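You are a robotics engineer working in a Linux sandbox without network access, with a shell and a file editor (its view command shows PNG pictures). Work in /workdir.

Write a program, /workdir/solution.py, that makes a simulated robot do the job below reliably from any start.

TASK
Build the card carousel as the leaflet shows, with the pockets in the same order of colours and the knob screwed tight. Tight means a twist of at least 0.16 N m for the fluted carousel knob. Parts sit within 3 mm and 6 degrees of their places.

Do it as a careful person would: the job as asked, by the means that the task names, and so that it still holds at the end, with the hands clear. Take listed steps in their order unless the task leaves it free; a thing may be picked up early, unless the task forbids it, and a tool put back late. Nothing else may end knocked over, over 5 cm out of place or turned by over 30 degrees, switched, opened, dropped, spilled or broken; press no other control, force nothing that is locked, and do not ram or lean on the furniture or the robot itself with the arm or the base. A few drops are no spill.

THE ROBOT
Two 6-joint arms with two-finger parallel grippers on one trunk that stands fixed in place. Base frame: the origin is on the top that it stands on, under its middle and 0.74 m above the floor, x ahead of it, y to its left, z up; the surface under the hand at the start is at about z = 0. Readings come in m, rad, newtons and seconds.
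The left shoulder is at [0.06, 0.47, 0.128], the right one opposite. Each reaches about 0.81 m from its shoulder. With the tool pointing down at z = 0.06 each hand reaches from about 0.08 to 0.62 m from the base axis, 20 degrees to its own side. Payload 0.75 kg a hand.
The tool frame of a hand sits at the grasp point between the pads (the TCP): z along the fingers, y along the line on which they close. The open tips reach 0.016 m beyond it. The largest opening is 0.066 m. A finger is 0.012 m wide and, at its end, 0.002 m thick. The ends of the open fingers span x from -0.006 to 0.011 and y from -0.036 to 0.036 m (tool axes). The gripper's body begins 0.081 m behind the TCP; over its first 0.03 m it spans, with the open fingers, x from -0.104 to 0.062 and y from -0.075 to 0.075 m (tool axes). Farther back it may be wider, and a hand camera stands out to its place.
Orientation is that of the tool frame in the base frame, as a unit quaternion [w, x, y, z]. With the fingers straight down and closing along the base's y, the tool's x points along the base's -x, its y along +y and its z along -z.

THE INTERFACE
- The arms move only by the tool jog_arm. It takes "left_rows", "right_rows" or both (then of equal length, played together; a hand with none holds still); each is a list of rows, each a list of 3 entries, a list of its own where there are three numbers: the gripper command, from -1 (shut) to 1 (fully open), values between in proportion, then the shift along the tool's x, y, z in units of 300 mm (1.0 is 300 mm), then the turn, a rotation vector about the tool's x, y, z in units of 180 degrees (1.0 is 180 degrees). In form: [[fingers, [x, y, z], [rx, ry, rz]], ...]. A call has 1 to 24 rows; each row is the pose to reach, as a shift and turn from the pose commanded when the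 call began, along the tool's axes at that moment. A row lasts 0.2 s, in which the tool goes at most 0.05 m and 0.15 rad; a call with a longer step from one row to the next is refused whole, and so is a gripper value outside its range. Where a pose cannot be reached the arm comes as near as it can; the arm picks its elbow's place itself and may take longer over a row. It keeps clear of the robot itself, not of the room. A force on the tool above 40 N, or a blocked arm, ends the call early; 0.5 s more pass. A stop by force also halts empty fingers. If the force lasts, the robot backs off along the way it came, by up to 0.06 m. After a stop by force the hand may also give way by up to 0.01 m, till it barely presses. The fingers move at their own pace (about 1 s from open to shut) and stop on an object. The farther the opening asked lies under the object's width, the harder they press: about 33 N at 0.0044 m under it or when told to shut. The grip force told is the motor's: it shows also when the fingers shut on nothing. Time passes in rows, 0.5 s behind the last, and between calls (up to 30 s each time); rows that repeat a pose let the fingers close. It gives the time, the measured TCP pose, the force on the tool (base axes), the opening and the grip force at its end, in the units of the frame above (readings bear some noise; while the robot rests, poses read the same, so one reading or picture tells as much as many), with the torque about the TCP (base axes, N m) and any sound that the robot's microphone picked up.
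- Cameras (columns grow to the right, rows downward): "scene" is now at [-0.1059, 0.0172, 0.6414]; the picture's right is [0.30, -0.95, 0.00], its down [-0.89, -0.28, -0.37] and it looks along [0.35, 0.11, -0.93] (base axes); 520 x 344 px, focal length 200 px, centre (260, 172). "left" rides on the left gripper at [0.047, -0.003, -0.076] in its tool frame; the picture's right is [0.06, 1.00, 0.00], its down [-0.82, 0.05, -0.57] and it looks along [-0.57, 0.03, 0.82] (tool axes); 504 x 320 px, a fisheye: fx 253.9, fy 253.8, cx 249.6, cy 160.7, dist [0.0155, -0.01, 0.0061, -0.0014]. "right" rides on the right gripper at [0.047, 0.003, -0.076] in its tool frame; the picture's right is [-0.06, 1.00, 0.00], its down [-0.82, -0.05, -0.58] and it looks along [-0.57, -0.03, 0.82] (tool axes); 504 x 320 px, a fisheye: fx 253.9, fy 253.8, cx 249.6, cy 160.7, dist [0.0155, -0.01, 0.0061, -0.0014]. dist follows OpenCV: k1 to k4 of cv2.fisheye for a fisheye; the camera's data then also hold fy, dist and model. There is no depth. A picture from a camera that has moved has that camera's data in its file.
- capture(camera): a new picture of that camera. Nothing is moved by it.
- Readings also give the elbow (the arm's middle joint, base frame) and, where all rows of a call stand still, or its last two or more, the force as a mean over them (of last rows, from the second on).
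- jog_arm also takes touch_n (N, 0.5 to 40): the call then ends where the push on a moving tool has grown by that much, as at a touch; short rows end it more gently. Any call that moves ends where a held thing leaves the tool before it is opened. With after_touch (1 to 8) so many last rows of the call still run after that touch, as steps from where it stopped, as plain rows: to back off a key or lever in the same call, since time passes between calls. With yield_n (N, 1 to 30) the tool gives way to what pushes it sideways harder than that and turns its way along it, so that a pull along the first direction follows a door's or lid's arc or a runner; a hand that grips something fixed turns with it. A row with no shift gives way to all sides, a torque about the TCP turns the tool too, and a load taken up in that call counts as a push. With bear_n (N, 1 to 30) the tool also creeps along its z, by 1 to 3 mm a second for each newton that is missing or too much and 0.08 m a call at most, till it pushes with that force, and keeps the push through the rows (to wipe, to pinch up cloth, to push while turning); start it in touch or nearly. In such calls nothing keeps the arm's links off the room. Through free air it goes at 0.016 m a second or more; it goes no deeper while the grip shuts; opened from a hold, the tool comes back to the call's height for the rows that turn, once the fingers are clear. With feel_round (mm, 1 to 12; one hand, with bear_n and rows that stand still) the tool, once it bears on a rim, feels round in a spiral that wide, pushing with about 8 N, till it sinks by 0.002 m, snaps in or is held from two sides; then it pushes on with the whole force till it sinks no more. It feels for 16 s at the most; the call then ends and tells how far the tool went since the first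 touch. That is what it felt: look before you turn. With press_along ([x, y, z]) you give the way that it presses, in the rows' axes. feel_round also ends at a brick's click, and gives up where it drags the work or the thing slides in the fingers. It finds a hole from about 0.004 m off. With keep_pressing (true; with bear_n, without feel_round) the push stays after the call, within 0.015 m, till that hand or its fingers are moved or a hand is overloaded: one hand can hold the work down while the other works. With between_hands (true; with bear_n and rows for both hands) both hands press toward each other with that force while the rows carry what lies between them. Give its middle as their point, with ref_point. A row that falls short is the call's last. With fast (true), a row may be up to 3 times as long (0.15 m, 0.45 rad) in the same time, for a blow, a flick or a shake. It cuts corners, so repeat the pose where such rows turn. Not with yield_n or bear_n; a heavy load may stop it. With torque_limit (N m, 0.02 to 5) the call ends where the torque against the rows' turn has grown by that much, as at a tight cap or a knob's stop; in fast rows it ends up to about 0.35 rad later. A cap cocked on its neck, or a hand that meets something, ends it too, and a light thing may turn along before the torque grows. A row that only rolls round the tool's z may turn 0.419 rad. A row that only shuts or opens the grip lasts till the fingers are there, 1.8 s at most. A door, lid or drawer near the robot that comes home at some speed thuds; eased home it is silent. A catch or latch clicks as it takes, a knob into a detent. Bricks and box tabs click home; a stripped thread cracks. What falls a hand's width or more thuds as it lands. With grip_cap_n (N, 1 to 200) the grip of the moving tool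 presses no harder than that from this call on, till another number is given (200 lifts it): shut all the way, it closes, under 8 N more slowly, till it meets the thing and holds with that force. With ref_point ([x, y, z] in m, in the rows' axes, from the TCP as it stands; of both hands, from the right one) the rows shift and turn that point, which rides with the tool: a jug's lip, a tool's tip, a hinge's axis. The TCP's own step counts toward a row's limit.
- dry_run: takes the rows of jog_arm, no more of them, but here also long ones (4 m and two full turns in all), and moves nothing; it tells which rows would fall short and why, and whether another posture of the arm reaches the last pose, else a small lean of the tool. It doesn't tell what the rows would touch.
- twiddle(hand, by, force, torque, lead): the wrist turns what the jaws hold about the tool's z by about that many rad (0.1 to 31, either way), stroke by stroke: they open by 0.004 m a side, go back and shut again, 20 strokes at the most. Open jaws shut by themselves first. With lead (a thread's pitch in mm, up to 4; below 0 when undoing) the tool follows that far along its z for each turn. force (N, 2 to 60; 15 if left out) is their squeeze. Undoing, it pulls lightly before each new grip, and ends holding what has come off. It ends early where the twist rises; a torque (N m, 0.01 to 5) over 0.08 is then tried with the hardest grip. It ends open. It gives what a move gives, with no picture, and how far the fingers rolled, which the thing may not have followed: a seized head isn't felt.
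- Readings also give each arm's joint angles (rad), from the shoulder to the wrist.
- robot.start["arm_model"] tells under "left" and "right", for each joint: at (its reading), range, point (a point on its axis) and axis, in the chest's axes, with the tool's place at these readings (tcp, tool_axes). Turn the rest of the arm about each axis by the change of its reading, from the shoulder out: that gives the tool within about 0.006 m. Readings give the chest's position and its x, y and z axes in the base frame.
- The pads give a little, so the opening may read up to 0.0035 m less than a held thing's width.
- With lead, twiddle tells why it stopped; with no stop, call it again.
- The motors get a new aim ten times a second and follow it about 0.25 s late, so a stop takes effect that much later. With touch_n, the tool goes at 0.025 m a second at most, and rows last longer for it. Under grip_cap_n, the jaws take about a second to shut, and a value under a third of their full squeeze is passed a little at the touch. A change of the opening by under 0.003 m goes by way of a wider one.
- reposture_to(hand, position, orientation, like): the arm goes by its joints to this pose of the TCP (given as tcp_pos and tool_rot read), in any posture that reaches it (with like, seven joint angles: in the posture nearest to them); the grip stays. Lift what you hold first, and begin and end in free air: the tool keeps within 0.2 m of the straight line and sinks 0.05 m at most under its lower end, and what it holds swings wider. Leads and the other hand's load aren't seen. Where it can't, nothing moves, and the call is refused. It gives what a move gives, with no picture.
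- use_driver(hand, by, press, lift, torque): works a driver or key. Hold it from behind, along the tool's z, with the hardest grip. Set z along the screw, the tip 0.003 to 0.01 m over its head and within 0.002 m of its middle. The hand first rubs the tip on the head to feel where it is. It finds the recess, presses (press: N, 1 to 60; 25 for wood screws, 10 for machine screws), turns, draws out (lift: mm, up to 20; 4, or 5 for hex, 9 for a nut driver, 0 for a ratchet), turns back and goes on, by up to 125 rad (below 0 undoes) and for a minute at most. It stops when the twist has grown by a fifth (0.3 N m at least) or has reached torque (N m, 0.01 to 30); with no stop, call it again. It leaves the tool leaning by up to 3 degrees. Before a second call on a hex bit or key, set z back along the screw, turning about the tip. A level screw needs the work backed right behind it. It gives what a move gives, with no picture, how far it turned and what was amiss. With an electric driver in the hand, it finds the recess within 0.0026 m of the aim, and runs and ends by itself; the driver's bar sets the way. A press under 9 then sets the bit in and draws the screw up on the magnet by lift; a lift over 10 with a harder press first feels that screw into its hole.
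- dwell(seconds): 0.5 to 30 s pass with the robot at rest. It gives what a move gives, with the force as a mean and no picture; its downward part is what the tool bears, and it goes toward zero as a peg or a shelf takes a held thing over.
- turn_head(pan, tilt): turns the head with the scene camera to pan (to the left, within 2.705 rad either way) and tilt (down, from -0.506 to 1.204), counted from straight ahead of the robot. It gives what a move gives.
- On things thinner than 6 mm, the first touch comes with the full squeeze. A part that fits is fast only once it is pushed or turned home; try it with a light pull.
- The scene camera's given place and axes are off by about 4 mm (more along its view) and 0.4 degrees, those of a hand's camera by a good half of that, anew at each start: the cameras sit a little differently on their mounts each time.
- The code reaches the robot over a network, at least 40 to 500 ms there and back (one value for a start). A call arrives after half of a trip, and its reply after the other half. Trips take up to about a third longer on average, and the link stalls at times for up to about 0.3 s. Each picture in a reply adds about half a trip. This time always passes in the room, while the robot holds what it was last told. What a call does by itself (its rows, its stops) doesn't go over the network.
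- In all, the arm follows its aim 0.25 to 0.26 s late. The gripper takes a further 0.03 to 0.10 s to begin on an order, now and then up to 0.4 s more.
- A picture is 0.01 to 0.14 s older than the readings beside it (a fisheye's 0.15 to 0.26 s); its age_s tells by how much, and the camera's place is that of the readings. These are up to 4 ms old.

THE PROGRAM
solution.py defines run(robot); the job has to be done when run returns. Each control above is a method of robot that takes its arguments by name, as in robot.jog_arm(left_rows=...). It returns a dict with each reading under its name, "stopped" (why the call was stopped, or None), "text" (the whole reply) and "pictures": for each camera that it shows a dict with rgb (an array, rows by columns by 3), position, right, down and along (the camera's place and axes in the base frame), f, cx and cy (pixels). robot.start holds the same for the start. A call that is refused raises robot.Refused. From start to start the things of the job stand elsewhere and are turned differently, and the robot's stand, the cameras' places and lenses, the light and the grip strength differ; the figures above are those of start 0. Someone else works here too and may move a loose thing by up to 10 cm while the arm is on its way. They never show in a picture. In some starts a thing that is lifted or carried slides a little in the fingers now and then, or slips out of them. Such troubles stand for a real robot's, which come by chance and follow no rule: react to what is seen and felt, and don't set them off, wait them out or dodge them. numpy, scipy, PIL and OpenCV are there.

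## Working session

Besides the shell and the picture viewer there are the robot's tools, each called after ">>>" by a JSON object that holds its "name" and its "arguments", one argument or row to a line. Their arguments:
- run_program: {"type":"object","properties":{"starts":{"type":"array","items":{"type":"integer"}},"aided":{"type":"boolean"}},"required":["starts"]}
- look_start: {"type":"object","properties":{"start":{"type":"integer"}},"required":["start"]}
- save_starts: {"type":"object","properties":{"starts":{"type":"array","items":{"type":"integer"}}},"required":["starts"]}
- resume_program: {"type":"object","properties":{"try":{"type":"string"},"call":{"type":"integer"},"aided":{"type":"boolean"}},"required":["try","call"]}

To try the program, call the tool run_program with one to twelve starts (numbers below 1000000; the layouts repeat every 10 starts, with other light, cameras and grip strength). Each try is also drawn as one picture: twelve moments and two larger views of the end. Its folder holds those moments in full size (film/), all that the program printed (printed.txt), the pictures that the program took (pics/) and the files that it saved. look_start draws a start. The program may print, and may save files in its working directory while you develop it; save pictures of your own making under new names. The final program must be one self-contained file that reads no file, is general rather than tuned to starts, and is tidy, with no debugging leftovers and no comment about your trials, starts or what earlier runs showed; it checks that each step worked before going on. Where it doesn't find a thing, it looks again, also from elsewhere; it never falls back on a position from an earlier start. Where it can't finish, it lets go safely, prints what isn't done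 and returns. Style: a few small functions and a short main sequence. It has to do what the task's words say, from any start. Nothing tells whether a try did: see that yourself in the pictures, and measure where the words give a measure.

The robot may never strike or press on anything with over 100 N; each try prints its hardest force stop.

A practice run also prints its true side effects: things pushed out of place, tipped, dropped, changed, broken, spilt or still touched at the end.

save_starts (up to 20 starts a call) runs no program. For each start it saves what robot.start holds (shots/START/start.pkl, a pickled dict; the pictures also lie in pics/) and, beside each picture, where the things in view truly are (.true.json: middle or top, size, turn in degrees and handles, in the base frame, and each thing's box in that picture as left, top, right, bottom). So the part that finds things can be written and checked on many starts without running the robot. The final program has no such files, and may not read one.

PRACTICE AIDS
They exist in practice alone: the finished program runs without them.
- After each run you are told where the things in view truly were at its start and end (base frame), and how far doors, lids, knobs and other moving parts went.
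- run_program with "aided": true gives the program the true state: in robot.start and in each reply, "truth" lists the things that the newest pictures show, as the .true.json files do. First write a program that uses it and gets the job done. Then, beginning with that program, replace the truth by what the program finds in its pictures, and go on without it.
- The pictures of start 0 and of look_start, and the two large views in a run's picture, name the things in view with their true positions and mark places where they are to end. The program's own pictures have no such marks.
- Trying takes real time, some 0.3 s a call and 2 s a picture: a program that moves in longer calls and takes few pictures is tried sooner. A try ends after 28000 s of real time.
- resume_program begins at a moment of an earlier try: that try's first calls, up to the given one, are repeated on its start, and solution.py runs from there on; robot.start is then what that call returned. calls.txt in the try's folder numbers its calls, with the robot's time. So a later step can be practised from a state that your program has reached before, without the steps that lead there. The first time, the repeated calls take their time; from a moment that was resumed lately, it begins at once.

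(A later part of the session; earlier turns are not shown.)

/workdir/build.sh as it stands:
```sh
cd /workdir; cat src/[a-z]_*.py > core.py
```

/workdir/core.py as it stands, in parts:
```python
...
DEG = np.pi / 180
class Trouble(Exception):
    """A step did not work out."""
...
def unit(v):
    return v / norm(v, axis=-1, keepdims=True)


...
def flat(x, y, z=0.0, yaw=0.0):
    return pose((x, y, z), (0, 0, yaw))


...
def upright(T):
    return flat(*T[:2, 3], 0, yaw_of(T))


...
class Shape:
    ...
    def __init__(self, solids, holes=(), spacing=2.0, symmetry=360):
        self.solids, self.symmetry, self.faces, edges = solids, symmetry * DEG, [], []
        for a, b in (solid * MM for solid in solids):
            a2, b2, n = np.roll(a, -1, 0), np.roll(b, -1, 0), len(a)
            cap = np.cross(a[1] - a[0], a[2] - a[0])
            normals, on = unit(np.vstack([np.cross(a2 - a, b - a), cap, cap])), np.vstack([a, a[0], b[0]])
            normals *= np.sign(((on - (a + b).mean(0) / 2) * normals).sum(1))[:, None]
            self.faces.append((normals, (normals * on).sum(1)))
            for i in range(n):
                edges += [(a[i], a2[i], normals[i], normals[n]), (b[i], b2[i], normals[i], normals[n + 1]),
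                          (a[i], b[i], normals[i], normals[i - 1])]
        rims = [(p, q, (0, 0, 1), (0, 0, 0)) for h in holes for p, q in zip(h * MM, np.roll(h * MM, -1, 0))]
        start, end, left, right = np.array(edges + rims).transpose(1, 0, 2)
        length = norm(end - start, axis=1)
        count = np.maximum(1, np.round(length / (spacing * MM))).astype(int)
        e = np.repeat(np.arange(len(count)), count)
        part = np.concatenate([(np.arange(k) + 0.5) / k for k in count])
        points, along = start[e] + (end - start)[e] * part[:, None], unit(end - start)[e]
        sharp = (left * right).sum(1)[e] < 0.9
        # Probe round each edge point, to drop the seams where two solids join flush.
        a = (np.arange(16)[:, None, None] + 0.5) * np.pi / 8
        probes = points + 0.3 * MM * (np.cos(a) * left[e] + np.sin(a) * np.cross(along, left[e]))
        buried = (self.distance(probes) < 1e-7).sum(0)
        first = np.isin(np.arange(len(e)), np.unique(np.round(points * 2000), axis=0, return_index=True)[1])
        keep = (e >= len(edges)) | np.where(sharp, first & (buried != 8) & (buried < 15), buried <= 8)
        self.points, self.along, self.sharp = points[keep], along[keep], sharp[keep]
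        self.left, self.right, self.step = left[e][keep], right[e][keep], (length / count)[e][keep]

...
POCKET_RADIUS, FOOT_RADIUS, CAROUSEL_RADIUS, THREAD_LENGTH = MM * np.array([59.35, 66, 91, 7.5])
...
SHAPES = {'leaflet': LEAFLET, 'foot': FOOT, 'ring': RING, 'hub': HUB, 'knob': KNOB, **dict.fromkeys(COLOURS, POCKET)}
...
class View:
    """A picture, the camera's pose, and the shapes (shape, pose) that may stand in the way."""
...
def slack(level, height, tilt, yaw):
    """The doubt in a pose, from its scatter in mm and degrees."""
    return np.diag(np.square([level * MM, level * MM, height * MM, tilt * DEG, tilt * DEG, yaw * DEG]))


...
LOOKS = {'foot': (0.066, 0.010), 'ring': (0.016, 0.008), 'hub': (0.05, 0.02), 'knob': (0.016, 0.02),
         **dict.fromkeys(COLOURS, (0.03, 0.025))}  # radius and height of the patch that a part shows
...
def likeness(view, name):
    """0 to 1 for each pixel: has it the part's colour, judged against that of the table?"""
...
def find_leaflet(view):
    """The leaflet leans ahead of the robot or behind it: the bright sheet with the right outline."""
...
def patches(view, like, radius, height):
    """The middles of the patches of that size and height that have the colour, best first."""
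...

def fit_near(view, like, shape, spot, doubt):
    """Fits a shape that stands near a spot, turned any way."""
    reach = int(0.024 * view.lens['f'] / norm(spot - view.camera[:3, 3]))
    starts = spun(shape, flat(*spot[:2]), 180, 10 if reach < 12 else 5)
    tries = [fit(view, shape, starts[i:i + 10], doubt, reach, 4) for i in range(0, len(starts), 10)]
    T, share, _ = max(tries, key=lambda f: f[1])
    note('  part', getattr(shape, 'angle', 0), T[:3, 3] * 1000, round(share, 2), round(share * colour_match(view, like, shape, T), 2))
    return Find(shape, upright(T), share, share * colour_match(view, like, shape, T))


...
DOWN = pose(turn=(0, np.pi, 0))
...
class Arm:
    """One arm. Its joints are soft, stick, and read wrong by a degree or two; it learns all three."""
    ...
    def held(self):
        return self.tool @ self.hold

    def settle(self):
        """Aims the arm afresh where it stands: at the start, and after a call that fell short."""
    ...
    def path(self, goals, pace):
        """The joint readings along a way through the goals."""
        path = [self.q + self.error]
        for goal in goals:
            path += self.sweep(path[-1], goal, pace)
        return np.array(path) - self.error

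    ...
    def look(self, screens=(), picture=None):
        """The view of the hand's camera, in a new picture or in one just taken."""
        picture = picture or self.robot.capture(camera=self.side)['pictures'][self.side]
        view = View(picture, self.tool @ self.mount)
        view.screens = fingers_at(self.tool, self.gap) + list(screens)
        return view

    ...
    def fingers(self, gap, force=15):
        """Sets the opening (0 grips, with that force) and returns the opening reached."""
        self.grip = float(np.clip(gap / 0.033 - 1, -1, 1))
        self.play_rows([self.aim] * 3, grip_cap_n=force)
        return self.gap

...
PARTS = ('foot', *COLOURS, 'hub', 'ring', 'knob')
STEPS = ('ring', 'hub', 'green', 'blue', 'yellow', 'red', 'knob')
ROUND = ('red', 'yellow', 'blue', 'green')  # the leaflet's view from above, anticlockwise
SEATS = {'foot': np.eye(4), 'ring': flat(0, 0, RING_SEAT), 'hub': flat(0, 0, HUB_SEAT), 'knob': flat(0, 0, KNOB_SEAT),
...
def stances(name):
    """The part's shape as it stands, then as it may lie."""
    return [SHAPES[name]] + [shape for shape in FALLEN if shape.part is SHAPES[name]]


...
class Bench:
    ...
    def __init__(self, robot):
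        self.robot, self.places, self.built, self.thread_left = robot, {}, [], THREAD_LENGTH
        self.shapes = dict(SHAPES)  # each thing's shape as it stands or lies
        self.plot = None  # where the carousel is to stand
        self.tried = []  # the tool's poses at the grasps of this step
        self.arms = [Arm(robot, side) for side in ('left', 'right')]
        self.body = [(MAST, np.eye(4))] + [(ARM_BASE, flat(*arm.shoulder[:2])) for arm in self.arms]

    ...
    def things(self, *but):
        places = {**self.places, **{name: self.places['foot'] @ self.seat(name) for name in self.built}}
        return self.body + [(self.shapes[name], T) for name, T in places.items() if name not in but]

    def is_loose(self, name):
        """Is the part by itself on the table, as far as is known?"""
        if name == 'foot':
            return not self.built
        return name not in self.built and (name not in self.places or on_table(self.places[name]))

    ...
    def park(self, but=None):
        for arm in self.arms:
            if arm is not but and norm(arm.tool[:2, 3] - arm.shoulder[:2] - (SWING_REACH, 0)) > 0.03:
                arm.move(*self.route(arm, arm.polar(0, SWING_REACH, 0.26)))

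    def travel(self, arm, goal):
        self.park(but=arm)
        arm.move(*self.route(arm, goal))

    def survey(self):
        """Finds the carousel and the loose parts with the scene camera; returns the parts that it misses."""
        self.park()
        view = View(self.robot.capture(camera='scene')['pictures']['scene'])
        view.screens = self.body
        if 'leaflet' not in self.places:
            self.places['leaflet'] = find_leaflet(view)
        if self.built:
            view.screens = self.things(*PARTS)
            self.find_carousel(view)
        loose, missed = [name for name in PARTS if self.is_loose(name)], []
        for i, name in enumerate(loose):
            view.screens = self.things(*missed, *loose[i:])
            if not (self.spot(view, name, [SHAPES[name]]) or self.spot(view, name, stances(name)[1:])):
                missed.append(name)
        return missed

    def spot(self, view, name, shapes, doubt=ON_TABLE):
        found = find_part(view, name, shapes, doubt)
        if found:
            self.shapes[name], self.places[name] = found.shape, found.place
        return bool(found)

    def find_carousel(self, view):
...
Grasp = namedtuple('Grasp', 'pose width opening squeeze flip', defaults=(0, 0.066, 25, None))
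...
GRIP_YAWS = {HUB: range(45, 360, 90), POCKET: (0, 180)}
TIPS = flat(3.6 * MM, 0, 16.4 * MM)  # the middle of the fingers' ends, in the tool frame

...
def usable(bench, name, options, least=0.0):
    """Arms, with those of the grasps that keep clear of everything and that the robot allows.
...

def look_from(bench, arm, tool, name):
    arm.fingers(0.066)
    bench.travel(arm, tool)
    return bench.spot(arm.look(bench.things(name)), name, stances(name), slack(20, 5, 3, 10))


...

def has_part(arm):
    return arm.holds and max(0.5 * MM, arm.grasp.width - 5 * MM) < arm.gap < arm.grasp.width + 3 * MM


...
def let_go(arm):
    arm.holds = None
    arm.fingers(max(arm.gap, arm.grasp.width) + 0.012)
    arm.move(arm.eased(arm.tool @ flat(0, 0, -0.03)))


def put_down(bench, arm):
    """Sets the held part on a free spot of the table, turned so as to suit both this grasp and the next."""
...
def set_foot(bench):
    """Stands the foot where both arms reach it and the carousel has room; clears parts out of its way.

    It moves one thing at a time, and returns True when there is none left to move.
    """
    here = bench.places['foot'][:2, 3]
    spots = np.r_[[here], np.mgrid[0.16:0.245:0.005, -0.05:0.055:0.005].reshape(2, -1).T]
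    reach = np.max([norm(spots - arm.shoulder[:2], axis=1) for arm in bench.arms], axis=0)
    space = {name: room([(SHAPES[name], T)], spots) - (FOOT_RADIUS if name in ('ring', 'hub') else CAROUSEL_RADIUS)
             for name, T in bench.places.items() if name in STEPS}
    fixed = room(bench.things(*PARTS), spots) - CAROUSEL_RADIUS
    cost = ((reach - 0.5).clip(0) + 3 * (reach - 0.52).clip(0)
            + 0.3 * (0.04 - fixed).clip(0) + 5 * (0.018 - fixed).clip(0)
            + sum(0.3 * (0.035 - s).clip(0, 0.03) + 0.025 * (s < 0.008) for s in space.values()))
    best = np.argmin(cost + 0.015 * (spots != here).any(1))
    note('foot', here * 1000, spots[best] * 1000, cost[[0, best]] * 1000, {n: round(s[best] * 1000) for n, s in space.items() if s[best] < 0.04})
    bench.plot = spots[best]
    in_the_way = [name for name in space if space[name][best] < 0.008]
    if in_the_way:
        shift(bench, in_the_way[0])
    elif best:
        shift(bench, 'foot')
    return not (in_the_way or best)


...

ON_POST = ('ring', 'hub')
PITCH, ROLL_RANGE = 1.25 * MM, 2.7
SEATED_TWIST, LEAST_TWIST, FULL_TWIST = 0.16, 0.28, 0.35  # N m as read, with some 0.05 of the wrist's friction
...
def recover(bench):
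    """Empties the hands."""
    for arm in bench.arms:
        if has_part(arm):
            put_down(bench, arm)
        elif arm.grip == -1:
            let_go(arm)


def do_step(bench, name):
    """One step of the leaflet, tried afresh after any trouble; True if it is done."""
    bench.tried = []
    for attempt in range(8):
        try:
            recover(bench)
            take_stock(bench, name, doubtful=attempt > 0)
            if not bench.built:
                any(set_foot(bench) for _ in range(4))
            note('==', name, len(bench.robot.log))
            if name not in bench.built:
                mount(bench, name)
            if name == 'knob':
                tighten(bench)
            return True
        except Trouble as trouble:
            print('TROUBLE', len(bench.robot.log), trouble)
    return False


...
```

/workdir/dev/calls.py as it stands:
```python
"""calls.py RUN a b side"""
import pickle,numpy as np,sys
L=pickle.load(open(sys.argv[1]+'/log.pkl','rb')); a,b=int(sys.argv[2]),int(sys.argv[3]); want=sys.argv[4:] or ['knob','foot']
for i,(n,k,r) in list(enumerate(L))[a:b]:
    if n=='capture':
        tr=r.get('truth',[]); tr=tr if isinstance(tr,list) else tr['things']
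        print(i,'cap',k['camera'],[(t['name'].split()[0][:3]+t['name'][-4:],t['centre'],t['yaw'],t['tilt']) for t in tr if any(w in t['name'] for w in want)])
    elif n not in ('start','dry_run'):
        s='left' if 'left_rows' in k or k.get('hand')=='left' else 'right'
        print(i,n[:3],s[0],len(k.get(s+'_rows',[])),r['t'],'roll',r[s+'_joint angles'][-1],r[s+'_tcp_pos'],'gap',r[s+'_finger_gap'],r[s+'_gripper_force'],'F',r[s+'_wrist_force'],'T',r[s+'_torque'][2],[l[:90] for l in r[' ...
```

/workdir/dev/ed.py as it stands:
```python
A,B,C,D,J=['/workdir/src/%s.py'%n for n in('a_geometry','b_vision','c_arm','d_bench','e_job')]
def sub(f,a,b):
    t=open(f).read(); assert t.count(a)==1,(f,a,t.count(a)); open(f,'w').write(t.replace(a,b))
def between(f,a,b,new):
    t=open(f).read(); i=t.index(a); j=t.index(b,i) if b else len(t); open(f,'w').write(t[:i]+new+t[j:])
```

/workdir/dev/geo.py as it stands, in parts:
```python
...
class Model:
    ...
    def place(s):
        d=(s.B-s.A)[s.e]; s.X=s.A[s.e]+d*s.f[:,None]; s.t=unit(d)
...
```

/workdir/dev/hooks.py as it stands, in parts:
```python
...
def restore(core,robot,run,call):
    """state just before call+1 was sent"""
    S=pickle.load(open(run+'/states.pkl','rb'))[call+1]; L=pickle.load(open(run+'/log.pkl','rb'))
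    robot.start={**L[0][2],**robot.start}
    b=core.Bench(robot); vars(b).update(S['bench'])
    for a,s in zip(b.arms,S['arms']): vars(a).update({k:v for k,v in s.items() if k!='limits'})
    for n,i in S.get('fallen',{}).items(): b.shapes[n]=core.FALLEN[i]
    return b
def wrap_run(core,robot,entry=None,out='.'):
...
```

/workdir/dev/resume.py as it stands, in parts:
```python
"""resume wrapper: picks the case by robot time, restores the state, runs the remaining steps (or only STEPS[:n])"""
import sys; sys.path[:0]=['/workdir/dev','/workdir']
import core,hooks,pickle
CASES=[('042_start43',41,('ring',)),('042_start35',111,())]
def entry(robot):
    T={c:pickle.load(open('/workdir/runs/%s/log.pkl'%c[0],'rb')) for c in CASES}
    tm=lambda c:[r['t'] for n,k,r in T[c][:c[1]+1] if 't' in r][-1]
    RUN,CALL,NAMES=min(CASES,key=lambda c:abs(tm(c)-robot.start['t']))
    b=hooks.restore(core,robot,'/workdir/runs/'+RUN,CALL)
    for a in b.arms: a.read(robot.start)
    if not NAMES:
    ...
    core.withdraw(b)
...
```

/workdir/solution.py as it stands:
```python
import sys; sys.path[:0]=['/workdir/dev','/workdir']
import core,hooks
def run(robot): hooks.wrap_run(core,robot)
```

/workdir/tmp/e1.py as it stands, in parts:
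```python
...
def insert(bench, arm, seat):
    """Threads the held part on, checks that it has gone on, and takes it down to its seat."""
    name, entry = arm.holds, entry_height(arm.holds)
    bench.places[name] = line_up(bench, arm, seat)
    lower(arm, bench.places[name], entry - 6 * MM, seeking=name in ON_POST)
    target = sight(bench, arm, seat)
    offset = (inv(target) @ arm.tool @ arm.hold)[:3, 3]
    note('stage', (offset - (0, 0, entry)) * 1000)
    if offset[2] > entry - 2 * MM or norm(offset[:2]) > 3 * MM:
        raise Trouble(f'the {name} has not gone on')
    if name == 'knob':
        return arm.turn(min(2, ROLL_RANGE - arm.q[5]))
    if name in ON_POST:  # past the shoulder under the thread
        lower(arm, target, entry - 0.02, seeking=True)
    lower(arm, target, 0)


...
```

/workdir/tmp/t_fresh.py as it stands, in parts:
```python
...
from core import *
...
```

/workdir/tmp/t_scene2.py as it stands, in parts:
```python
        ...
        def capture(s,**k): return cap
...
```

```bash
cd /workdir; cat > tmp/e14.py <<'P'
from ed import *
sub(A,'''            self.faces.append((normals, (normals * on).sum(1)))
''','''            # Knife edges are bevelled, or a margin round the solid would reach far beyond them.
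            bevels = [(unit(side + cap), p) for cap, outline in zip(normals[n:], (a, b))
                      for side, p in zip(normals, outline) if side @ cap < -0.5]
            planes, through = np.array([*zip(normals, on), *bevels]).transpose(1, 0, 2)
            self.faces.append((planes, (planes * through).sum(1)))
''')
sub(B,'''def fit_near(''','''def new_patches(view, earlier, name):
    """The spots that have a part's colour now and did not have it in an earlier view from the same place."""
    change = likeness(view, name) - cv2.dilate(likeness(earlier, name), np.ones((3, 3)))
    return patches(view, change.clip(0), *LOOKS[name])[:2, :2]


def fit_near(''')
between(D,"    def survey(self):","    def spot(",'''    def survey(self):
        """Finds the carousel and the loose parts that stand upright, with the scene camera.

        Returns the parts that it misses, each with the spots where it may have got to.
        """
        self.park()
        view = View(self.robot.capture(camera='scene')['pictures']['scene'])
        view.screens = self.body
        if 'leaflet' not in self.places:
            self.first_view, self.places['leaflet'] = view, find_leaflet(view)
        if self.built:
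            view.screens = self.things(*PARTS)
            self.find_carousel(view)
        loose, missed = [name for name in PARTS if self.is_loose(name)], {}
        for i, name in enumerate(loose):
            view.screens = self.things(*missed, *loose[i:])
            if not self.spot(view, name, [SHAPES[name]]):
                missed[name] = new_patches(view, self.first_view, name)
        return missed

''')
sub(D,'''        self.plot = None  # where''','''        self.first_view = None  # the scene camera's, before anything was moved
        self.plot = None  # where''')
between(J,"def look_from(","def has_part(",'''def look_at(bench, name, spot):
    """Looks at a spot with a hand's camera, from two sides if need be; True if the part is in view."""
    bench.places[name] = flat(*spot)
    posts = [Grasp(flat(0, 0, height, yaw * DEG) @ DOWN @ flat(0.7 * height, 0))
             for height in (SHAPES[name].points[:, 2].max() + 0.06, 0.18) for yaw in range(0, 360, 45)]
    for arm, post in islice(usable(bench, name, posts), 2):
        arm.fingers(0.066)
        bench.travel(arm, flat(*spot) @ post.pose)
        if bench.spot(arm.look(bench.things(name)), name, stances(name), slack(20, 5, 3, 10)):
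            return True
    return False


def look_for(bench, name, hints):
    """Seeks a part, standing or fallen: at the hints, where it was last, then all over the table.

    It counts as found once it turns up where the hand has looked for it.
    """
    last = bench.places.get(name, flat(0.15, 0))[:2, 3]
    for spot in [*hints, last, *sorted(SEARCH_SPOTS, key=lambda spot: norm(spot - last))]:
        for _ in range(3):
            if not look_at(bench, name, spot):
                break
            spot, expected = bench.places[name][:2, 3], spot
            if norm(spot - expected) < 0.03:
                return
    bench.places[name] = flat(*last)
    raise Trouble(f'the {name} is not to be found')


def take_stock(bench, name, doubtful=False):
    """Finds where everything stands. The hands look for the foot or the named part if there is doubt about it."""
    missed = bench.survey()
    if 'foot' in missed:
        look_for(bench, 'foot', missed['foot'])
    if bench.is_loose(name) and (doubtful or name in missed):
        look_for(bench, name, missed.get(name, ()))


''')
sub(J,'''TIPS = flat(''','''SEARCH_SPOTS = np.mgrid[-0.02:0.41:0.14, -0.32:0.33:0.16].reshape(2, -1).T
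TIPS = flat(''')
sub(J,'''    """Empties the hands."""
    for arm in bench.arms:
        if has_part(arm):
            put_down(bench, arm)
        elif arm.grip == -1:
            let_go(arm)
''','''    """Empties the hands. A part that has slipped out is likely to lie under the hand."""
    for arm in bench.arms:
        if has_part(arm):
            put_down(bench, arm)
        elif arm.grip == -1:
            if arm.holds and bench.is_loose(arm.holds):
                bench.places[arm.holds] = upright(arm.held)
            let_go(arm)
''')
sub(J,'''            if not bench.built:
                any(''','''            if name in ON_POST:
                any(''')
P
PYTHONPATH=dev python tmp/e14.py; sh build.sh; python tmp/t_fresh.py runs/048_start113 120 ring 2>&1 | grep -v WARN; grep -n "first_view\|'robot','arms'" dev/hooks.py; cat tmp/t_scene2.py | head -40
```

```text
all [[-104.   84.]
 [-104.  -84.]
 [-120.  348.]
 [ -96. -264.]
 [ 336. -244.]
 [ 152.  -72.]]
fresh [[152. -72.]]
9:    return copy.deepcopy(dict(fallen={n:core.FALLEN.index(s) for n,s in getattr(b,'shapes',{}).items() if s in core.FALLEN},bench={k:v for k,v in vars(b).items() if k not in('robot','arms','body','shapes')},
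import sys,pickle,json,time,glob; sys.path[:0]=['.','dev']
import core
from core import *
np.set_printoptions(precision=0,suppress=True,linewidth=200)
scores=[]
core.note=lambda *a:scores.append(a)
for d in sorted(glob.glob('runs/031*')):
    L=pickle.load(open(d+'/log.pkl','rb')); cap=[r for n,k,r in L if n=='capture' and k.get('camera')=='scene'][0]
    class R:
        start=L[0][2]; Refused=KeyError
        def capture(s,**k): return cap
    b=Bench(R()); b.park=lambda *a,**k:None; t=time.time(); scores.clear(); missed=b.survey()
    S=pickle.load(open(d+'/states.pkl','rb')); i=[i for i,(n,k,r) in enumerate(L) if r is cap][0]; old=S[i+1]['bench']['places']
    best={n:max(a[-1] for a in scores if a[1]==n) for n in PARTS}
    print(d[5:],missed,[n for n in PARTS if b.shapes[n] in FALLEN],'maxdiff %.1f'%max(norm((b.places[n]-old[n])[:2,3])*1e3 for n in PARTS if n in old and n in b.places),*['%s %.2f'%(n[:3],v) for n,v in best.items()],'%.1fs'%(time.time()-t))
```

```bash
cd /workdir; cat > tmp/e15.py <<'P'
from ed import *
sub(J,"for name, T in bench.places.items() if name in STEPS}","for name, T in bench.places.items() if name in STEPS and bench.is_loose(name)}")
sub(J,"(FOOT_RADIUS if name in ('ring', 'hub') else CAROUSEL_RADIUS)","(FOOT_RADIUS if name in ON_POST else CAROUSEL_RADIUS)")
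sub(J,"ON_POST = ('ring', 'hub')\n","")
sub(D,"ROUND = (","ON_POST = ('ring', 'hub')\nROUND = (")
sub('/workdir/dev/hooks.py',"not in('robot','arms','body','shapes')","not in('robot','arms','body','shapes','first_view')")
sub('/workdir/dev/hooks.py',"    for n,i in S.get('fallen'","    b.first_view=core.View([r for n,k,r in L if n=='capture' and k['camera']=='scene'][0]['pictures']['scene']); b.first_view.screens=b.body\n    for n,i in S.get('fallen'")
sub('/workdir/dev/resume.py',"CASES=[('042_start43',41,('ring',)),('042_start35',111,())]","CASES=[('048_start113',115,('ring',)),('048_start120',80,('hub',))]")
P
PYTHONPATH=dev python tmp/e15.py; sh build.sh; cp dev/resume.py solution.py; python dev/calls.py runs/048_start120 76 83 | cut -c1-100
```

```text
76 jog r 5 135.7 roll -0.07 [0.2011, -0.0579, 0.0695] gap 0.0429 0.0 F [1.4, 4.4, 0.6] T -0.01 
77 cap right []
78 jog r 24 141.5 roll -0.024 [0.2926, -0.357, 0.2378] gap 0.0429 0.2 F [-1.0, 0.0, -7.4] T 0.02 
79 jog r 11 144.3 roll 0.0 [0.3196, -0.4738, 0.2543] gap 0.0429 0.0 F [2.9, -0.4, 1.0] T 0.02 
80 cap scene []
82 jog l 3 151.6 roll 0.0 [0.3187, 0.4693, 0.261] gap 0.0441 0.0 F [-5.6, -0.5, -5.4] T 0.01 
```

>>> {"name": "resume_program", "arguments": {
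  "try": "048_start113",
  "call": 115
}}

```text
start 113: the program ran to its end; ended at 543 s after 123 calls; force stops 0; side effects: none; picture: runs/049_start113/film.png
truly, at the start (base frame, m): carousel foot middle [0.186, 0.058, 0.057], turned -10.0 degrees; white thrust ring middle [0.204, -0.337, 0.004], turned -40.0 degrees; grey carousel hub middle [0.064, 0.304, 0.035], turned -61.0 degrees; red card pocket middle [0.202, -0.136, 0.025], turned 105.0 degrees; yellow card pocket middle [0.191, 0.298, 0.025], turned -92.0 degrees; blue card pocket middle [0.348, 0.278, 0.025], turned -90.0 degrees; green card pocket middle [0.057, -0.328, 0.025], turned -167.0 degrees; fluted carousel knob middle [0.05, -0.117, 0.014], turned -1.0 degrees
truly, at the end (base frame, m): carousel foot middle [0.172, 0.011, 0.057], turned -9.0 degrees; white thrust ring middle [0.172, 0.012, 0.026], turned -65.0 degrees; grey carousel hub middle [0.064, 0.304, 0.035], turned -61.0 degrees; red card pocket middle [0.205, -0.135, 0.025], turned 105.0 degrees; yellow card pocket middle [0.191, 0.298, 0.025], turned -92.0 degrees; blue card pocket middle [0.348, 0.278, 0.025], turned -90.0 degrees; green card pocket middle [0.057, -0.328, 0.025], turned -167.0 degrees; fluted carousel knob middle [0.05, -0.117, 0.014], turned -1.0 degrees
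ring True
```

>>> {"name": "resume_program", "arguments": {
  "try": "048_start120",
  "call": 80
}}

```text
start 120: the program ran to its end; ended at 286 s after 75 calls; force stops 0; side effects: none; picture: runs/050_start120/film.png
truly, at the start (base frame, m): carousel foot middle [0.239, -0.035, 0.057], turned -19.0 degrees; white thrust ring middle [0.168, -0.173, 0.004], turned 40.0 degrees; grey carousel hub middle [0.053, 0.266, 0.035], turned 79.0 degrees; red card pocket middle [0.066, -0.099, 0.025], turned 84.0 degrees; yellow card pocket middle [0.196, 0.356, 0.025], turned -125.0 degrees; blue card pocket middle [0.204, 0.102, 0.025], turned 163.0 degrees; green card pocket middle [0.17, -0.274, 0.025], turned 120.0 degrees; fluted carousel knob middle [0.048, -0.229, 0.014], turned 28.0 degrees; leaflet middle [0.46, 0.045, 0.133], turned -87.0 degrees
truly, at the end (base frame, m): carousel foot middle [0.187, -0.013, 0.057], turned -19.0 degrees; white thrust ring middle [0.187, -0.012, 0.026], turned 53.0 degrees; grey carousel hub middle [0.188, -0.013, 0.066], turned 46.0 degrees; red card pocket middle [0.066, -0.099, 0.025], turned 84.0 degrees; yellow card pocket middle [0.196, 0.356, 0.025], turned -125.0 degrees; blue card pocket middle [0.204, 0.102, 0.025], turned 163.0 degrees; green card pocket middle [0.17, -0.274, 0.025], turned 120.0 degrees; fluted carousel knob middle [0.048, -0.229, 0.014], turned 28.0 degrees
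hub True
```

```bash
cd /workdir; cat > dev/stress.py <<'P'
"""drops each part once (with some chance) at a random point of its first carry"""
import sys; sys.path[:0]=['/workdir/dev','/workdir']
import core,hooks,numpy as np
def run(robot):
    rng=np.random.default_rng(int(abs(robot.start['pictures']['scene']['rgb'].astype(int).sum())))
    due={n for n in core.STEPS if rng.random()<0.55}
    play=core.Arm.play_rows
    def play_rows(self,aims,**k):
        if self.holds in due and len(aims)>15 and sys._getframe(3).f_code.co_name=='approach':
            due.discard(self.holds)
            n=int(rng.uniform(0.03,0.3 if rng.random()<0.65 else 0.85)*len(aims))+1
            play(self,aims[:n])
            core.print('DROP',self.holds,len(self.robot.log),self.held[:3,3]*1e3)
            self.fingers(self.gap+0.006); self.fingers(0); self.settle()
            raise core.Trouble('dropped')
        return play(self,aims,**k)
    core.Arm.play_rows=play_rows
    try: hooks.wrap_run(core,robot)
    finally: core.Arm.play_rows=play
P
cp dev/stress.py solution.py
```

```text
(no output)
```

>>> {"name": "run_program", "arguments": {
  "starts": [130,131,132,133,134,135,136,137,138,139],
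  "aided": true
}}

```text
start 130: the program ran to its end; ended at 1410 s after 719 calls; force stops 0; side effects: none; picture: runs/051_start130/film.png
truly, at the start (base frame, m): carousel foot middle [0.239, -0.035, 0.057], turned -19.0 degrees; white thrust ring middle [0.168, -0.173, 0.004], turned 40.0 degrees; grey carousel hub middle [0.053, 0.266, 0.035], turned 79.0 degrees; red card pocket middle [0.066, -0.099, 0.025], turned 84.0 degrees; yellow card pocket middle [0.196, 0.356, 0.025], turned -125.0 degrees; blue card pocket middle [0.204, 0.102, 0.025], turned 163.0 degrees; green card pocket middle [0.17, -0.274, 0.025], turned 120.0 degrees; fluted carousel knob middle [0.048, -0.229, 0.014], turned 28.0 degrees; leaflet middle [0.46, 0.045, 0.133], turned -87.0 degrees
truly, at the end (base frame, m): carousel foot middle [0.184, -0.016, 0.057], turned -45.0 degrees; white thrust ring middle [0.184, -0.016, 0.026], turned -109.0 degrees; grey carousel hub middle [0.184, -0.017, 0.066], turned 105.0 degrees; red card pocket middle [0.199, -0.074, 0.064], turned 16.0 degrees; yellow card pocket middle [0.242, -0.001, 0.064], turned 105.0 degrees; blue card pocket middle [0.169, 0.041, 0.064], turned -166.0 degrees; green card pocket middle [0.127, -0.032, 0.064], turned -75.0 degrees; fluted carousel knob middle [0.184, -0.016, 0.115], turned -53.0 degrees
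DROP ring 51 [ 179.  -103.1  190.8]
TROUBLE 54 dropped
DROP hub 131 [ 56.9 256.1 107.7]
TROUBLE 134 dropped
DROP green 220 [ 162.7 -141.9  183.4]
TROUBLE 223 dropped
DROP yellow 397 [193.8 242.5 182.7]
TROUBLE 400 dropped
DROP red 458 [ 62.5 -90.9 156.1]
TROUBLE 461 dropped
DROP knob 538 [  45.4 -228.3  182.2]
TROUBLE 541 dropped
The carousel is built and its knob is tight.

start 131: the program ran to its end; ended at 1313 s after 615 calls; force stops 0; side effects: none; picture: runs/051_start131/film.png
truly, at the start (base frame, m): carousel foot middle [0.122, 0.093, 0.057], turned 92.0 degrees; white thrust ring middle [0.157, 0.222, 0.004], turned -164.0 degrees; grey carousel hub middle [0.214, -0.126, 0.035], turned 9.0 degrees; red card pocket middle [0.247, 0.214, 0.025], turned -101.0 degrees; yellow card pocket middle [0.242, -0.281, 0.025], turned 43.0 degrees; blue card pocket middle [0.06, -0.167, 0.025], turned 40.0 degrees; green card pocket middle [0.196, 0.341, 0.025], turned 168.0 degrees; fluted carousel knob middle [0.095, 0.223, 0.014], turned 138.0 degrees
truly, at the end (base frame, m): carousel foot middle [0.179, 0.023, 0.057], turned 74.0 degrees; white thrust ring middle [0.179, 0.023, 0.026], turned 109.0 degrees; grey carousel hub middle [0.179, 0.023, 0.066], turned 32.0 degrees; red card pocket middle [0.147, 0.073, 0.064], turned -148.0 degrees; yellow card pocket middle [0.128, -0.009, 0.064], turned -58.0 degrees; blue card pocket middle [0.21, -0.028, 0.064], turned 31.0 degrees; green card pocket middle [0.229, 0.055, 0.064], turned 123.0 degrees; fluted carousel knob middle [0.179, 0.023, 0.115], turned 125.0 degrees
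DROP green 145 [213.5 320.5 160.5]
TROUBLE 148 dropped
DROP blue 240 [  85.3 -136.4  183.2]
TROUBLE 243 dropped
DROP yellow 340 [ 205.7 -261.7  182.6]
TROUBLE 343 dropped
DROP red 405 [224.3 243.2 182.1]
TROUBLE 408 dropped
The carousel is built and its knob is tight.

start 132: the program ran to its end; ended at 4567 s after 1730 calls; force stops 0; side effects: none; picture: runs/051_start132/film.png
truly, at the start (base frame, m): carousel foot middle [0.164, -0.053, 0.057], turned -43.0 degrees; white thrust ring middle [0.29, -0.251, 0.004], turned -36.0 degrees; grey carousel hub middle [0.063, 0.257, 0.035], turned 176.0 degrees; red card pocket middle [0.078, -0.238, 0.025], turned 122.0 degrees; yellow card pocket middle [0.261, 0.379, 0.025], turned 161.0 degrees; blue card pocket middle [0.151, 0.124, 0.025], turned 130.0 degrees; green card pocket middle [0.134, -0.345, 0.025], turned -165.0 degrees; fluted carousel knob middle [-0.017, -0.253, 0.014], turned 155.0 degrees; leaflet middle [0.48, -0.005, 0.133], turned -99.0 degrees
truly, at the end (base frame, m): carousel foot middle [0.178, -0.02, 0.057], turned -43.0 degrees; white thrust ring middle [0.178, -0.019, 0.026], turned 6.0 degrees; grey carousel hub middle [-0.04, 0.128, 0.033], turned -62.0 degrees; red card pocket middle [0.078, -0.238, 0.025], turned 122.0 degrees; yellow card pocket middle [0.261, 0.379, 0.025], turned 161.0 degrees; blue card pocket middle [0.151, 0.124, 0.025], turned 130.0 degrees; green card pocket middle [0.134, -0.345, 0.025], turned -165.0 degrees; fluted carousel knob middle [-0.017, -0.253, 0.014], turned 155.0 degrees
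DROP hub 112 [ 98.2 133.6 150.2]
TROUBLE 115 dropped
TROUBLE 348 the hub is not to be found
TROUBLE 578 the hub is not to be found
TROUBLE 808 the hub is not to be found
TROUBLE 1038 the hub is not to be found
TROUBLE 1268 the hub is not to be found
TROUBLE 1498 the hub is not to be found
TROUBLE 1729 the hub is not to be found
Not done: hub, green, blue, yellow, red, knob.

start 133: the program ran to its end; ended at 1414 s after 539 calls; force stops 1, the hardest at 40 N; side effects: none; picture: runs/051_start133/film.png
truly, at the start (base frame, m): carousel foot middle [0.186, 0.058, 0.057], turned -10.0 degrees; white thrust ring middle [0.204, -0.337, 0.004], turned -40.0 degrees; grey carousel hub middle [0.064, 0.304, 0.035], turned -61.0 degrees; red card pocket middle [0.202, -0.136, 0.025], turned 105.0 degrees; yellow card pocket middle [0.191, 0.298, 0.025], turned -92.0 degrees; blue card pocket middle [0.348, 0.278, 0.025], turned -90.0 degrees; green card pocket middle [0.057, -0.328, 0.025], turned -167.0 degrees; fluted carousel knob middle [0.05, -0.117, 0.014], turned -1.0 degrees
truly, at the end (base frame, m): carousel foot middle [0.179, 0.011, 0.057], turned -9.0 degrees; white thrust ring middle [0.161, -0.027, 0.019], turned -9.0 degrees; grey carousel hub middle [0.064, 0.304, 0.035], turned -61.0 degrees; red card pocket middle [0.202, -0.136, 0.025], turned 105.0 degrees; yellow card pocket middle [0.191, 0.298, 0.025], turned -92.0 degrees; blue card pocket middle [0.348, 0.278, 0.025], turned -90.0 degrees; green card pocket middle [0.057, -0.328, 0.025], turned -167.0 degrees; fluted carousel knob middle [0.05, -0.117, 0.014], turned -1.0 degrees
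DROP ring 50 [177.6 -21.5 189.5]
TROUBLE 53 dropped
TROUBLE 165 the ring is not where it was
TROUBLE 205 the right arm fell short: stopped in row 13 (right hand): the force on the tool passed its limit at 40 N (the readings are from after the stop); the commanded pose is now the measured one
TROUBLE 226 the ring is not where it was
TROUBLE 246 the grip on the ring failed
TROUBLE 328 the ring cannot be got at
TROUBLE 466 the ring cannot be got at
TROUBLE 538 the ring cannot be got at
Not done: ring, hub, green, blue, yellow, red, knob.

start 134: the program ran to its end; ended at 1377 s after 738 calls; force stops 0; side effects: none; picture: runs/051_start134/film.png
truly, at the start (base frame, m): carousel foot middle [0.145, -0.052, 0.057], turned 87.0 degrees; white thrust ring middle [0.314, 0.082, 0.004], turned -176.0 degrees; grey carousel hub middle [0.111, 0.271, 0.035], turned 161.0 degrees; red card pocket middle [0.308, -0.099, 0.025], turned -103.0 degrees; yellow card pocket middle [0.211, 0.089, 0.025], turned 25.0 degrees; blue card pocket middle [0.36, 0.32, 0.025], turned -72.0 degrees; green card pocket middle [0.097, -0.25, 0.025], turned -97.0 degrees; fluted carousel knob middle [0.009, -0.302, 0.014], turned -68.0 degrees; leaflet middle [0.487, -0.009, 0.133], turned -101.0 degrees
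truly, at the end (base frame, m): carousel foot middle [0.185, -0.02, 0.057], turned 81.0 degrees; white thrust ring middle [0.185, -0.021, 0.026], turned 144.0 degrees; grey carousel hub middle [0.185, -0.021, 0.066], turned -140.0 degrees; red card pocket middle [0.223, -0.066, 0.064], turned 42.0 degrees; yellow card pocket middle [0.23, 0.018, 0.064], turned 129.0 degrees; blue card pocket middle [0.146, 0.024, 0.064], turned -140.0 degrees; green card pocket middle [0.139, -0.059, 0.064], turned -49.0 degrees; fluted carousel knob middle [0.185, -0.02, 0.115], turned -63.0 degrees
TROUBLE 65 the foot is not where it was
DROP ring 125 [315.3  87.7 162.3]
TROUBLE 128 dropped
DROP hub 216 [114.2 257.9 146.2]
TROUBLE 219 dropped
DROP green 291 [ 104.9 -249.1  164.2]
TROUBLE 294 dropped
DROP yellow 437 [237.5 165.3 132.5]
TROUBLE 440 dropped
DROP red 507 [314.2 -98.2 172.8]
TROUBLE 510 dropped
DROP knob 581 [  -6.5 -223.1  183. ]
TROUBLE 584 dropped
The carousel is built and its knob is tight.

start 135: the program ran to its end; ended at 1403 s after 702 calls; force stops 0; side effects: none; picture: runs/051_start135/film.png
truly, at the start (base frame, m): carousel foot middle [0.21, 0.004, 0.057], turned -179.0 degrees; white thrust ring middle [0.242, -0.209, 0.004], turned 31.0 degrees; grey carousel hub middle [0.006, 0.154, 0.035], turned 143.0 degrees; red card pocket middle [0.098, -0.263, 0.025], turned -155.0 degrees; yellow card pocket middle [0.232, 0.374, 0.025], turned -24.0 degrees; blue card pocket middle [0.176, 0.174, 0.025], turned -107.0 degrees; green card pocket middle [0.155, -0.139, 0.025], turned 146.0 degrees; fluted carousel knob middle [0.036, -0.096, 0.014], turned -9.0 degrees
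truly, at the end (base frame, m): carousel foot middle [0.202, 0.001, 0.057], turned 159.0 degrees; white thrust ring middle [0.202, 0.0, 0.026], turned 74.0 degrees; grey carousel hub middle [0.202, 0.001, 0.066], turned 27.0 degrees; red card pocket middle [0.229, -0.051, 0.064], turned 26.0 degrees; yellow card pocket middle [0.255, 0.029, 0.064], turned 117.0 degrees; blue card pocket middle [0.175, 0.055, 0.064], turned -153.0 degrees; green card pocket middle [0.149, -0.025, 0.064], turned -63.0 degrees; fluted carousel knob middle [0.202, 0.001, 0.115], turned -34.0 degrees; leaflet middle [0.429, -0.102, 0.133], turned -89.0 degrees
DROP ring 27 [237.  -60.6 192.2]
TROUBLE 30 dropped
DROP hub 108 [  4.  151.2 123.3]
TROUBLE 111 dropped
DROP green 210 [ 88.6 -79.1 182.5]
TROUBLE 213 dropped
DROP blue 275 [172.  167.9  94.3]
TROUBLE 278 dropped
DROP yellow 345 [281.4 337.9 182.3]
TROUBLE 348 dropped
DROP red 452 [ 147.7 -171.2  181.9]
TROUBLE 455 dropped
DROP knob 546 [  45.4 -170.5  163.2]
TROUBLE 549 dropped
The carousel is built and its knob is tight.

start 136: the program ran to its end; ended at 1088 s after 637 calls; force stops 0; side effects: none; picture: runs/051_start136/film.png
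truly, at the start (base frame, m): carousel foot middle [0.129, 0.009, 0.057], turned -87.0 degrees; white thrust ring middle [-0.011, -0.168, 0.004], turned -157.0 degrees; grey carousel hub middle [0.032, 0.243, 0.035], turned 37.0 degrees; red card pocket middle [0.138, -0.152, 0.025], turned -77.0 degrees; yellow card pocket middle [0.315, 0.365, 0.025], turned 93.0 degrees; blue card pocket middle [0.203, 0.296, 0.025], turned 91.0 degrees; green card pocket middle [0.212, -0.28, 0.025], turned 149.0 degrees; fluted carousel knob middle [0.028, -0.26, 0.014], turned 39.0 degrees; leaflet middle [0.407, 0.011, 0.133], turned -83.0 degrees
truly, at the end (base frame, m): carousel foot middle [0.17, 0.011, 0.057], turned -114.0 degrees; white thrust ring middle [0.171, 0.011, 0.026], turned -172.0 degrees; grey carousel hub middle [0.171, 0.011, 0.066], turned 105.0 degrees; red card pocket middle [0.186, -0.046, 0.064], turned 15.0 degrees; yellow card pocket middle [0.228, 0.027, 0.064], turned 107.0 degrees; blue card pocket middle [0.155, 0.069, 0.064], turned -166.0 degrees; green card pocket middle [0.114, -0.005, 0.064], turned -74.0 degrees; fluted carousel knob middle [0.17, 0.011, 0.115], turned 16.0 degrees
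DROP ring 49 [ -11.  -171.9  142.6]
TROUBLE 52 dropped
DROP hub 132 [ 32.4 245.8  48.3]
TROUBLE 135 dropped
DROP green 235 [ 195.1 -251.9  183.6]
TROUBLE 238 dropped
DROP knob 455 [  27.  -253.5  181.5]
TROUBLE 458 dropped
The carousel is built and its knob is tight.

start 137: the program ran to its end; ended at 5039 s after 1756 calls; force stops 0; side effects: none; picture: runs/051_start137/film.png
truly, at the start (base frame, m): carousel foot middle [0.193, -0.016, 0.057], turned -26.0 degrees; white thrust ring middle [0.08, -0.296, 0.004], turned -155.0 degrees; grey carousel hub middle [0.072, 0.272, 0.035], turned 53.0 degrees; red card pocket middle [0.029, -0.132, 0.025], turned -29.0 degrees; yellow card pocket middle [0.261, 0.291, 0.025], turned -34.0 degrees; blue card pocket middle [0.267, 0.174, 0.025], turned -60.0 degrees; green card pocket middle [0.262, -0.344, 0.025], turned -168.0 degrees; fluted carousel knob middle [0.188, -0.204, 0.014], turned 7.0 degrees; leaflet middle [0.446, -0.046, 0.133], turned -95.0 degrees
truly, at the end (base frame, m): carousel foot middle [0.193, -0.016, 0.057], turned -26.0 degrees; grey carousel hub middle [0.128, 0.222, 0.035], turned 67.0 degrees; red card pocket middle [0.029, -0.132, 0.025], turned -29.0 degrees; yellow card pocket middle [0.261, 0.291, 0.025], turned -34.0 degrees; blue card pocket middle [0.267, 0.174, 0.025], turned -60.0 degrees; green card pocket middle [0.236, -0.325, 0.025], turned -168.0 degrees; fluted carousel knob middle [0.188, -0.204, 0.014], turned 7.0 degrees
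DROP ring 33 [146.  -83.7 190.2]
TROUBLE 36 dropped
TROUBLE 119 the ring is not where it was
TROUBLE 441 the ring is not to be found
TROUBLE 691 the ring is not to be found
TROUBLE 962 the ring is not to be found
TROUBLE 1225 the ring is not to be found
TROUBLE 1472 the ring is not to be found
TROUBLE 1754 the ring is not to be found
Not done: ring, hub, green, blue, yellow, red, knob.

start 138: the program ran to its end; ended at 1072 s after 564 calls; force stops 0; side effects: none; picture: runs/051_start138/film.png
truly, at the start (base frame, m): carousel foot middle [0.15, -0.042, 0.057], turned 70.0 degrees; white thrust ring middle [-0.056, 0.24, 0.004], turned 49.0 degrees; grey carousel hub middle [0.216, -0.272, 0.035], turned -15.0 degrees; red card pocket middle [0.205, 0.177, 0.025], turned -170.0 degrees; yellow card pocket middle [0.076, -0.315, 0.025], turned -106.0 degrees; blue card pocket middle [-0.006, -0.24, 0.025], turned -80.0 degrees; green card pocket middle [0.278, 0.325, 0.025], turned 94.0 degrees; fluted carousel knob middle [0.011, 0.162, 0.014], turned -154.0 degrees
truly, at the end (base frame, m): carousel foot middle [0.179, -0.015, 0.057], turned 63.0 degrees; white thrust ring middle [0.179, -0.015, 0.026], turned 86.0 degrees; grey carousel hub middle [0.18, -0.015, 0.066], turned 37.0 degrees; red card pocket middle [0.144, 0.032, 0.064], turned -143.0 degrees; yellow card pocket middle [0.132, -0.051, 0.064], turned -52.0 degrees; blue card pocket middle [0.215, -0.063, 0.064], turned 35.0 degrees; green card pocket middle [0.227, 0.021, 0.064], turned 128.0 degrees; fluted carousel knob middle [0.179, -0.015, 0.115], turned -107.0 degrees
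DROP hub 91 [ 194.4 -251.4  149.1]
TROUBLE 94 dropped
DROP green 164 [275.  321.8  71.8]
TROUBLE 167 dropped
DROP yellow 280 [  88.1 -257.   183.8]
TROUBLE 283 dropped
DROP knob 404 [ 10.7 162.3 181.6]
TROUBLE 407 dropped
The carousel is built and its knob is tight.

start 139: the program ran to its end; ended at 1084 s after 507 calls; force stops 0; side effects: none; picture: runs/051_start139/film.png
truly, at the start (base frame, m): carousel foot middle [0.106, -0.137, 0.057], turned 173.0 degrees; white thrust ring middle [0.177, -0.342, 0.004], turned -123.0 degrees; grey carousel hub middle [0.203, 0.109, 0.035], turned 54.0 degrees; red card pocket middle [0.25, -0.256, 0.025], turned -18.0 degrees; yellow card pocket middle [0.285, 0.291, 0.025], turned -6.0 degrees; blue card pocket middle [0.252, -0.113, 0.025], turned 168.0 degrees; green card pocket middle [0.055, -0.291, 0.025], turned 90.0 degrees; fluted carousel knob middle [-0.016, -0.178, 0.014], turned -38.0 degrees; leaflet middle [0.454, -0.096, 0.133], turned -94.0 degrees
truly, at the end (base frame, m): carousel foot middle [0.157, 0.007, 0.057], turned 128.0 degrees; white thrust ring middle [0.158, 0.007, 0.026], turned -128.0 degrees; grey carousel hub middle [0.157, 0.007, 0.066], turned -94.0 degrees; red card pocket middle [0.217, 0.002, 0.064], turned 86.0 degrees; yellow card pocket middle [0.161, 0.066, 0.064], turned 176.0 degrees; blue card pocket middle [0.098, 0.011, 0.064], turned -95.0 degrees; green card pocket middle [0.153, -0.053, 0.064], turned -4.0 degrees; fluted carousel knob middle [0.157, 0.007, 0.115], turned -113.0 degrees; leaflet middle [0.454, -0.096, 0.133], turned -94.0 degrees
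DROP blue 200 [ 144.1 -232.1  183.3]
TROUBLE 203 dropped
DROP yellow 266 [241.4 287.4 183.1]
TROUBLE 269 dropped
The carousel is built and its knob is tight.
```

```bash
cd /workdir && ls && wc -l src/*.py && cat final.sh build.sh
```

```text
__pycache__
build.sh
core.py
dev
final.sh
pics
runs
shots
solution.py
src
start0
tmp
  235 src/a_geometry.py
  250 src/b_vision.py
  207 src/c_arm.py
  129 src/d_bench.py
  515 src/e_job.py
 1336 total
cd /workdir; sh build.sh
python - <<'P'
import re
out=[l for l in open('core.py').read().split('\n') if not re.match(r'\s*note(\(| = )',l) and not l.rstrip().endswith('# dev')]
t='\n'.join(out).replace("'TROUBLE', len(bench.robot.log), trouble","f'Trouble: {trouble}.'")
t=re.sub(r'\n{4,}','\n\n\n',t)
open('solution.py','w').write(t)
compile(t,'solution.py','exec')
print(len(t.split('\n')),'lines; note' ,t.count('note('),'log',t.count('.log'))
P
cd /workdir; cat src/[a-z]_*.py > core.py
```

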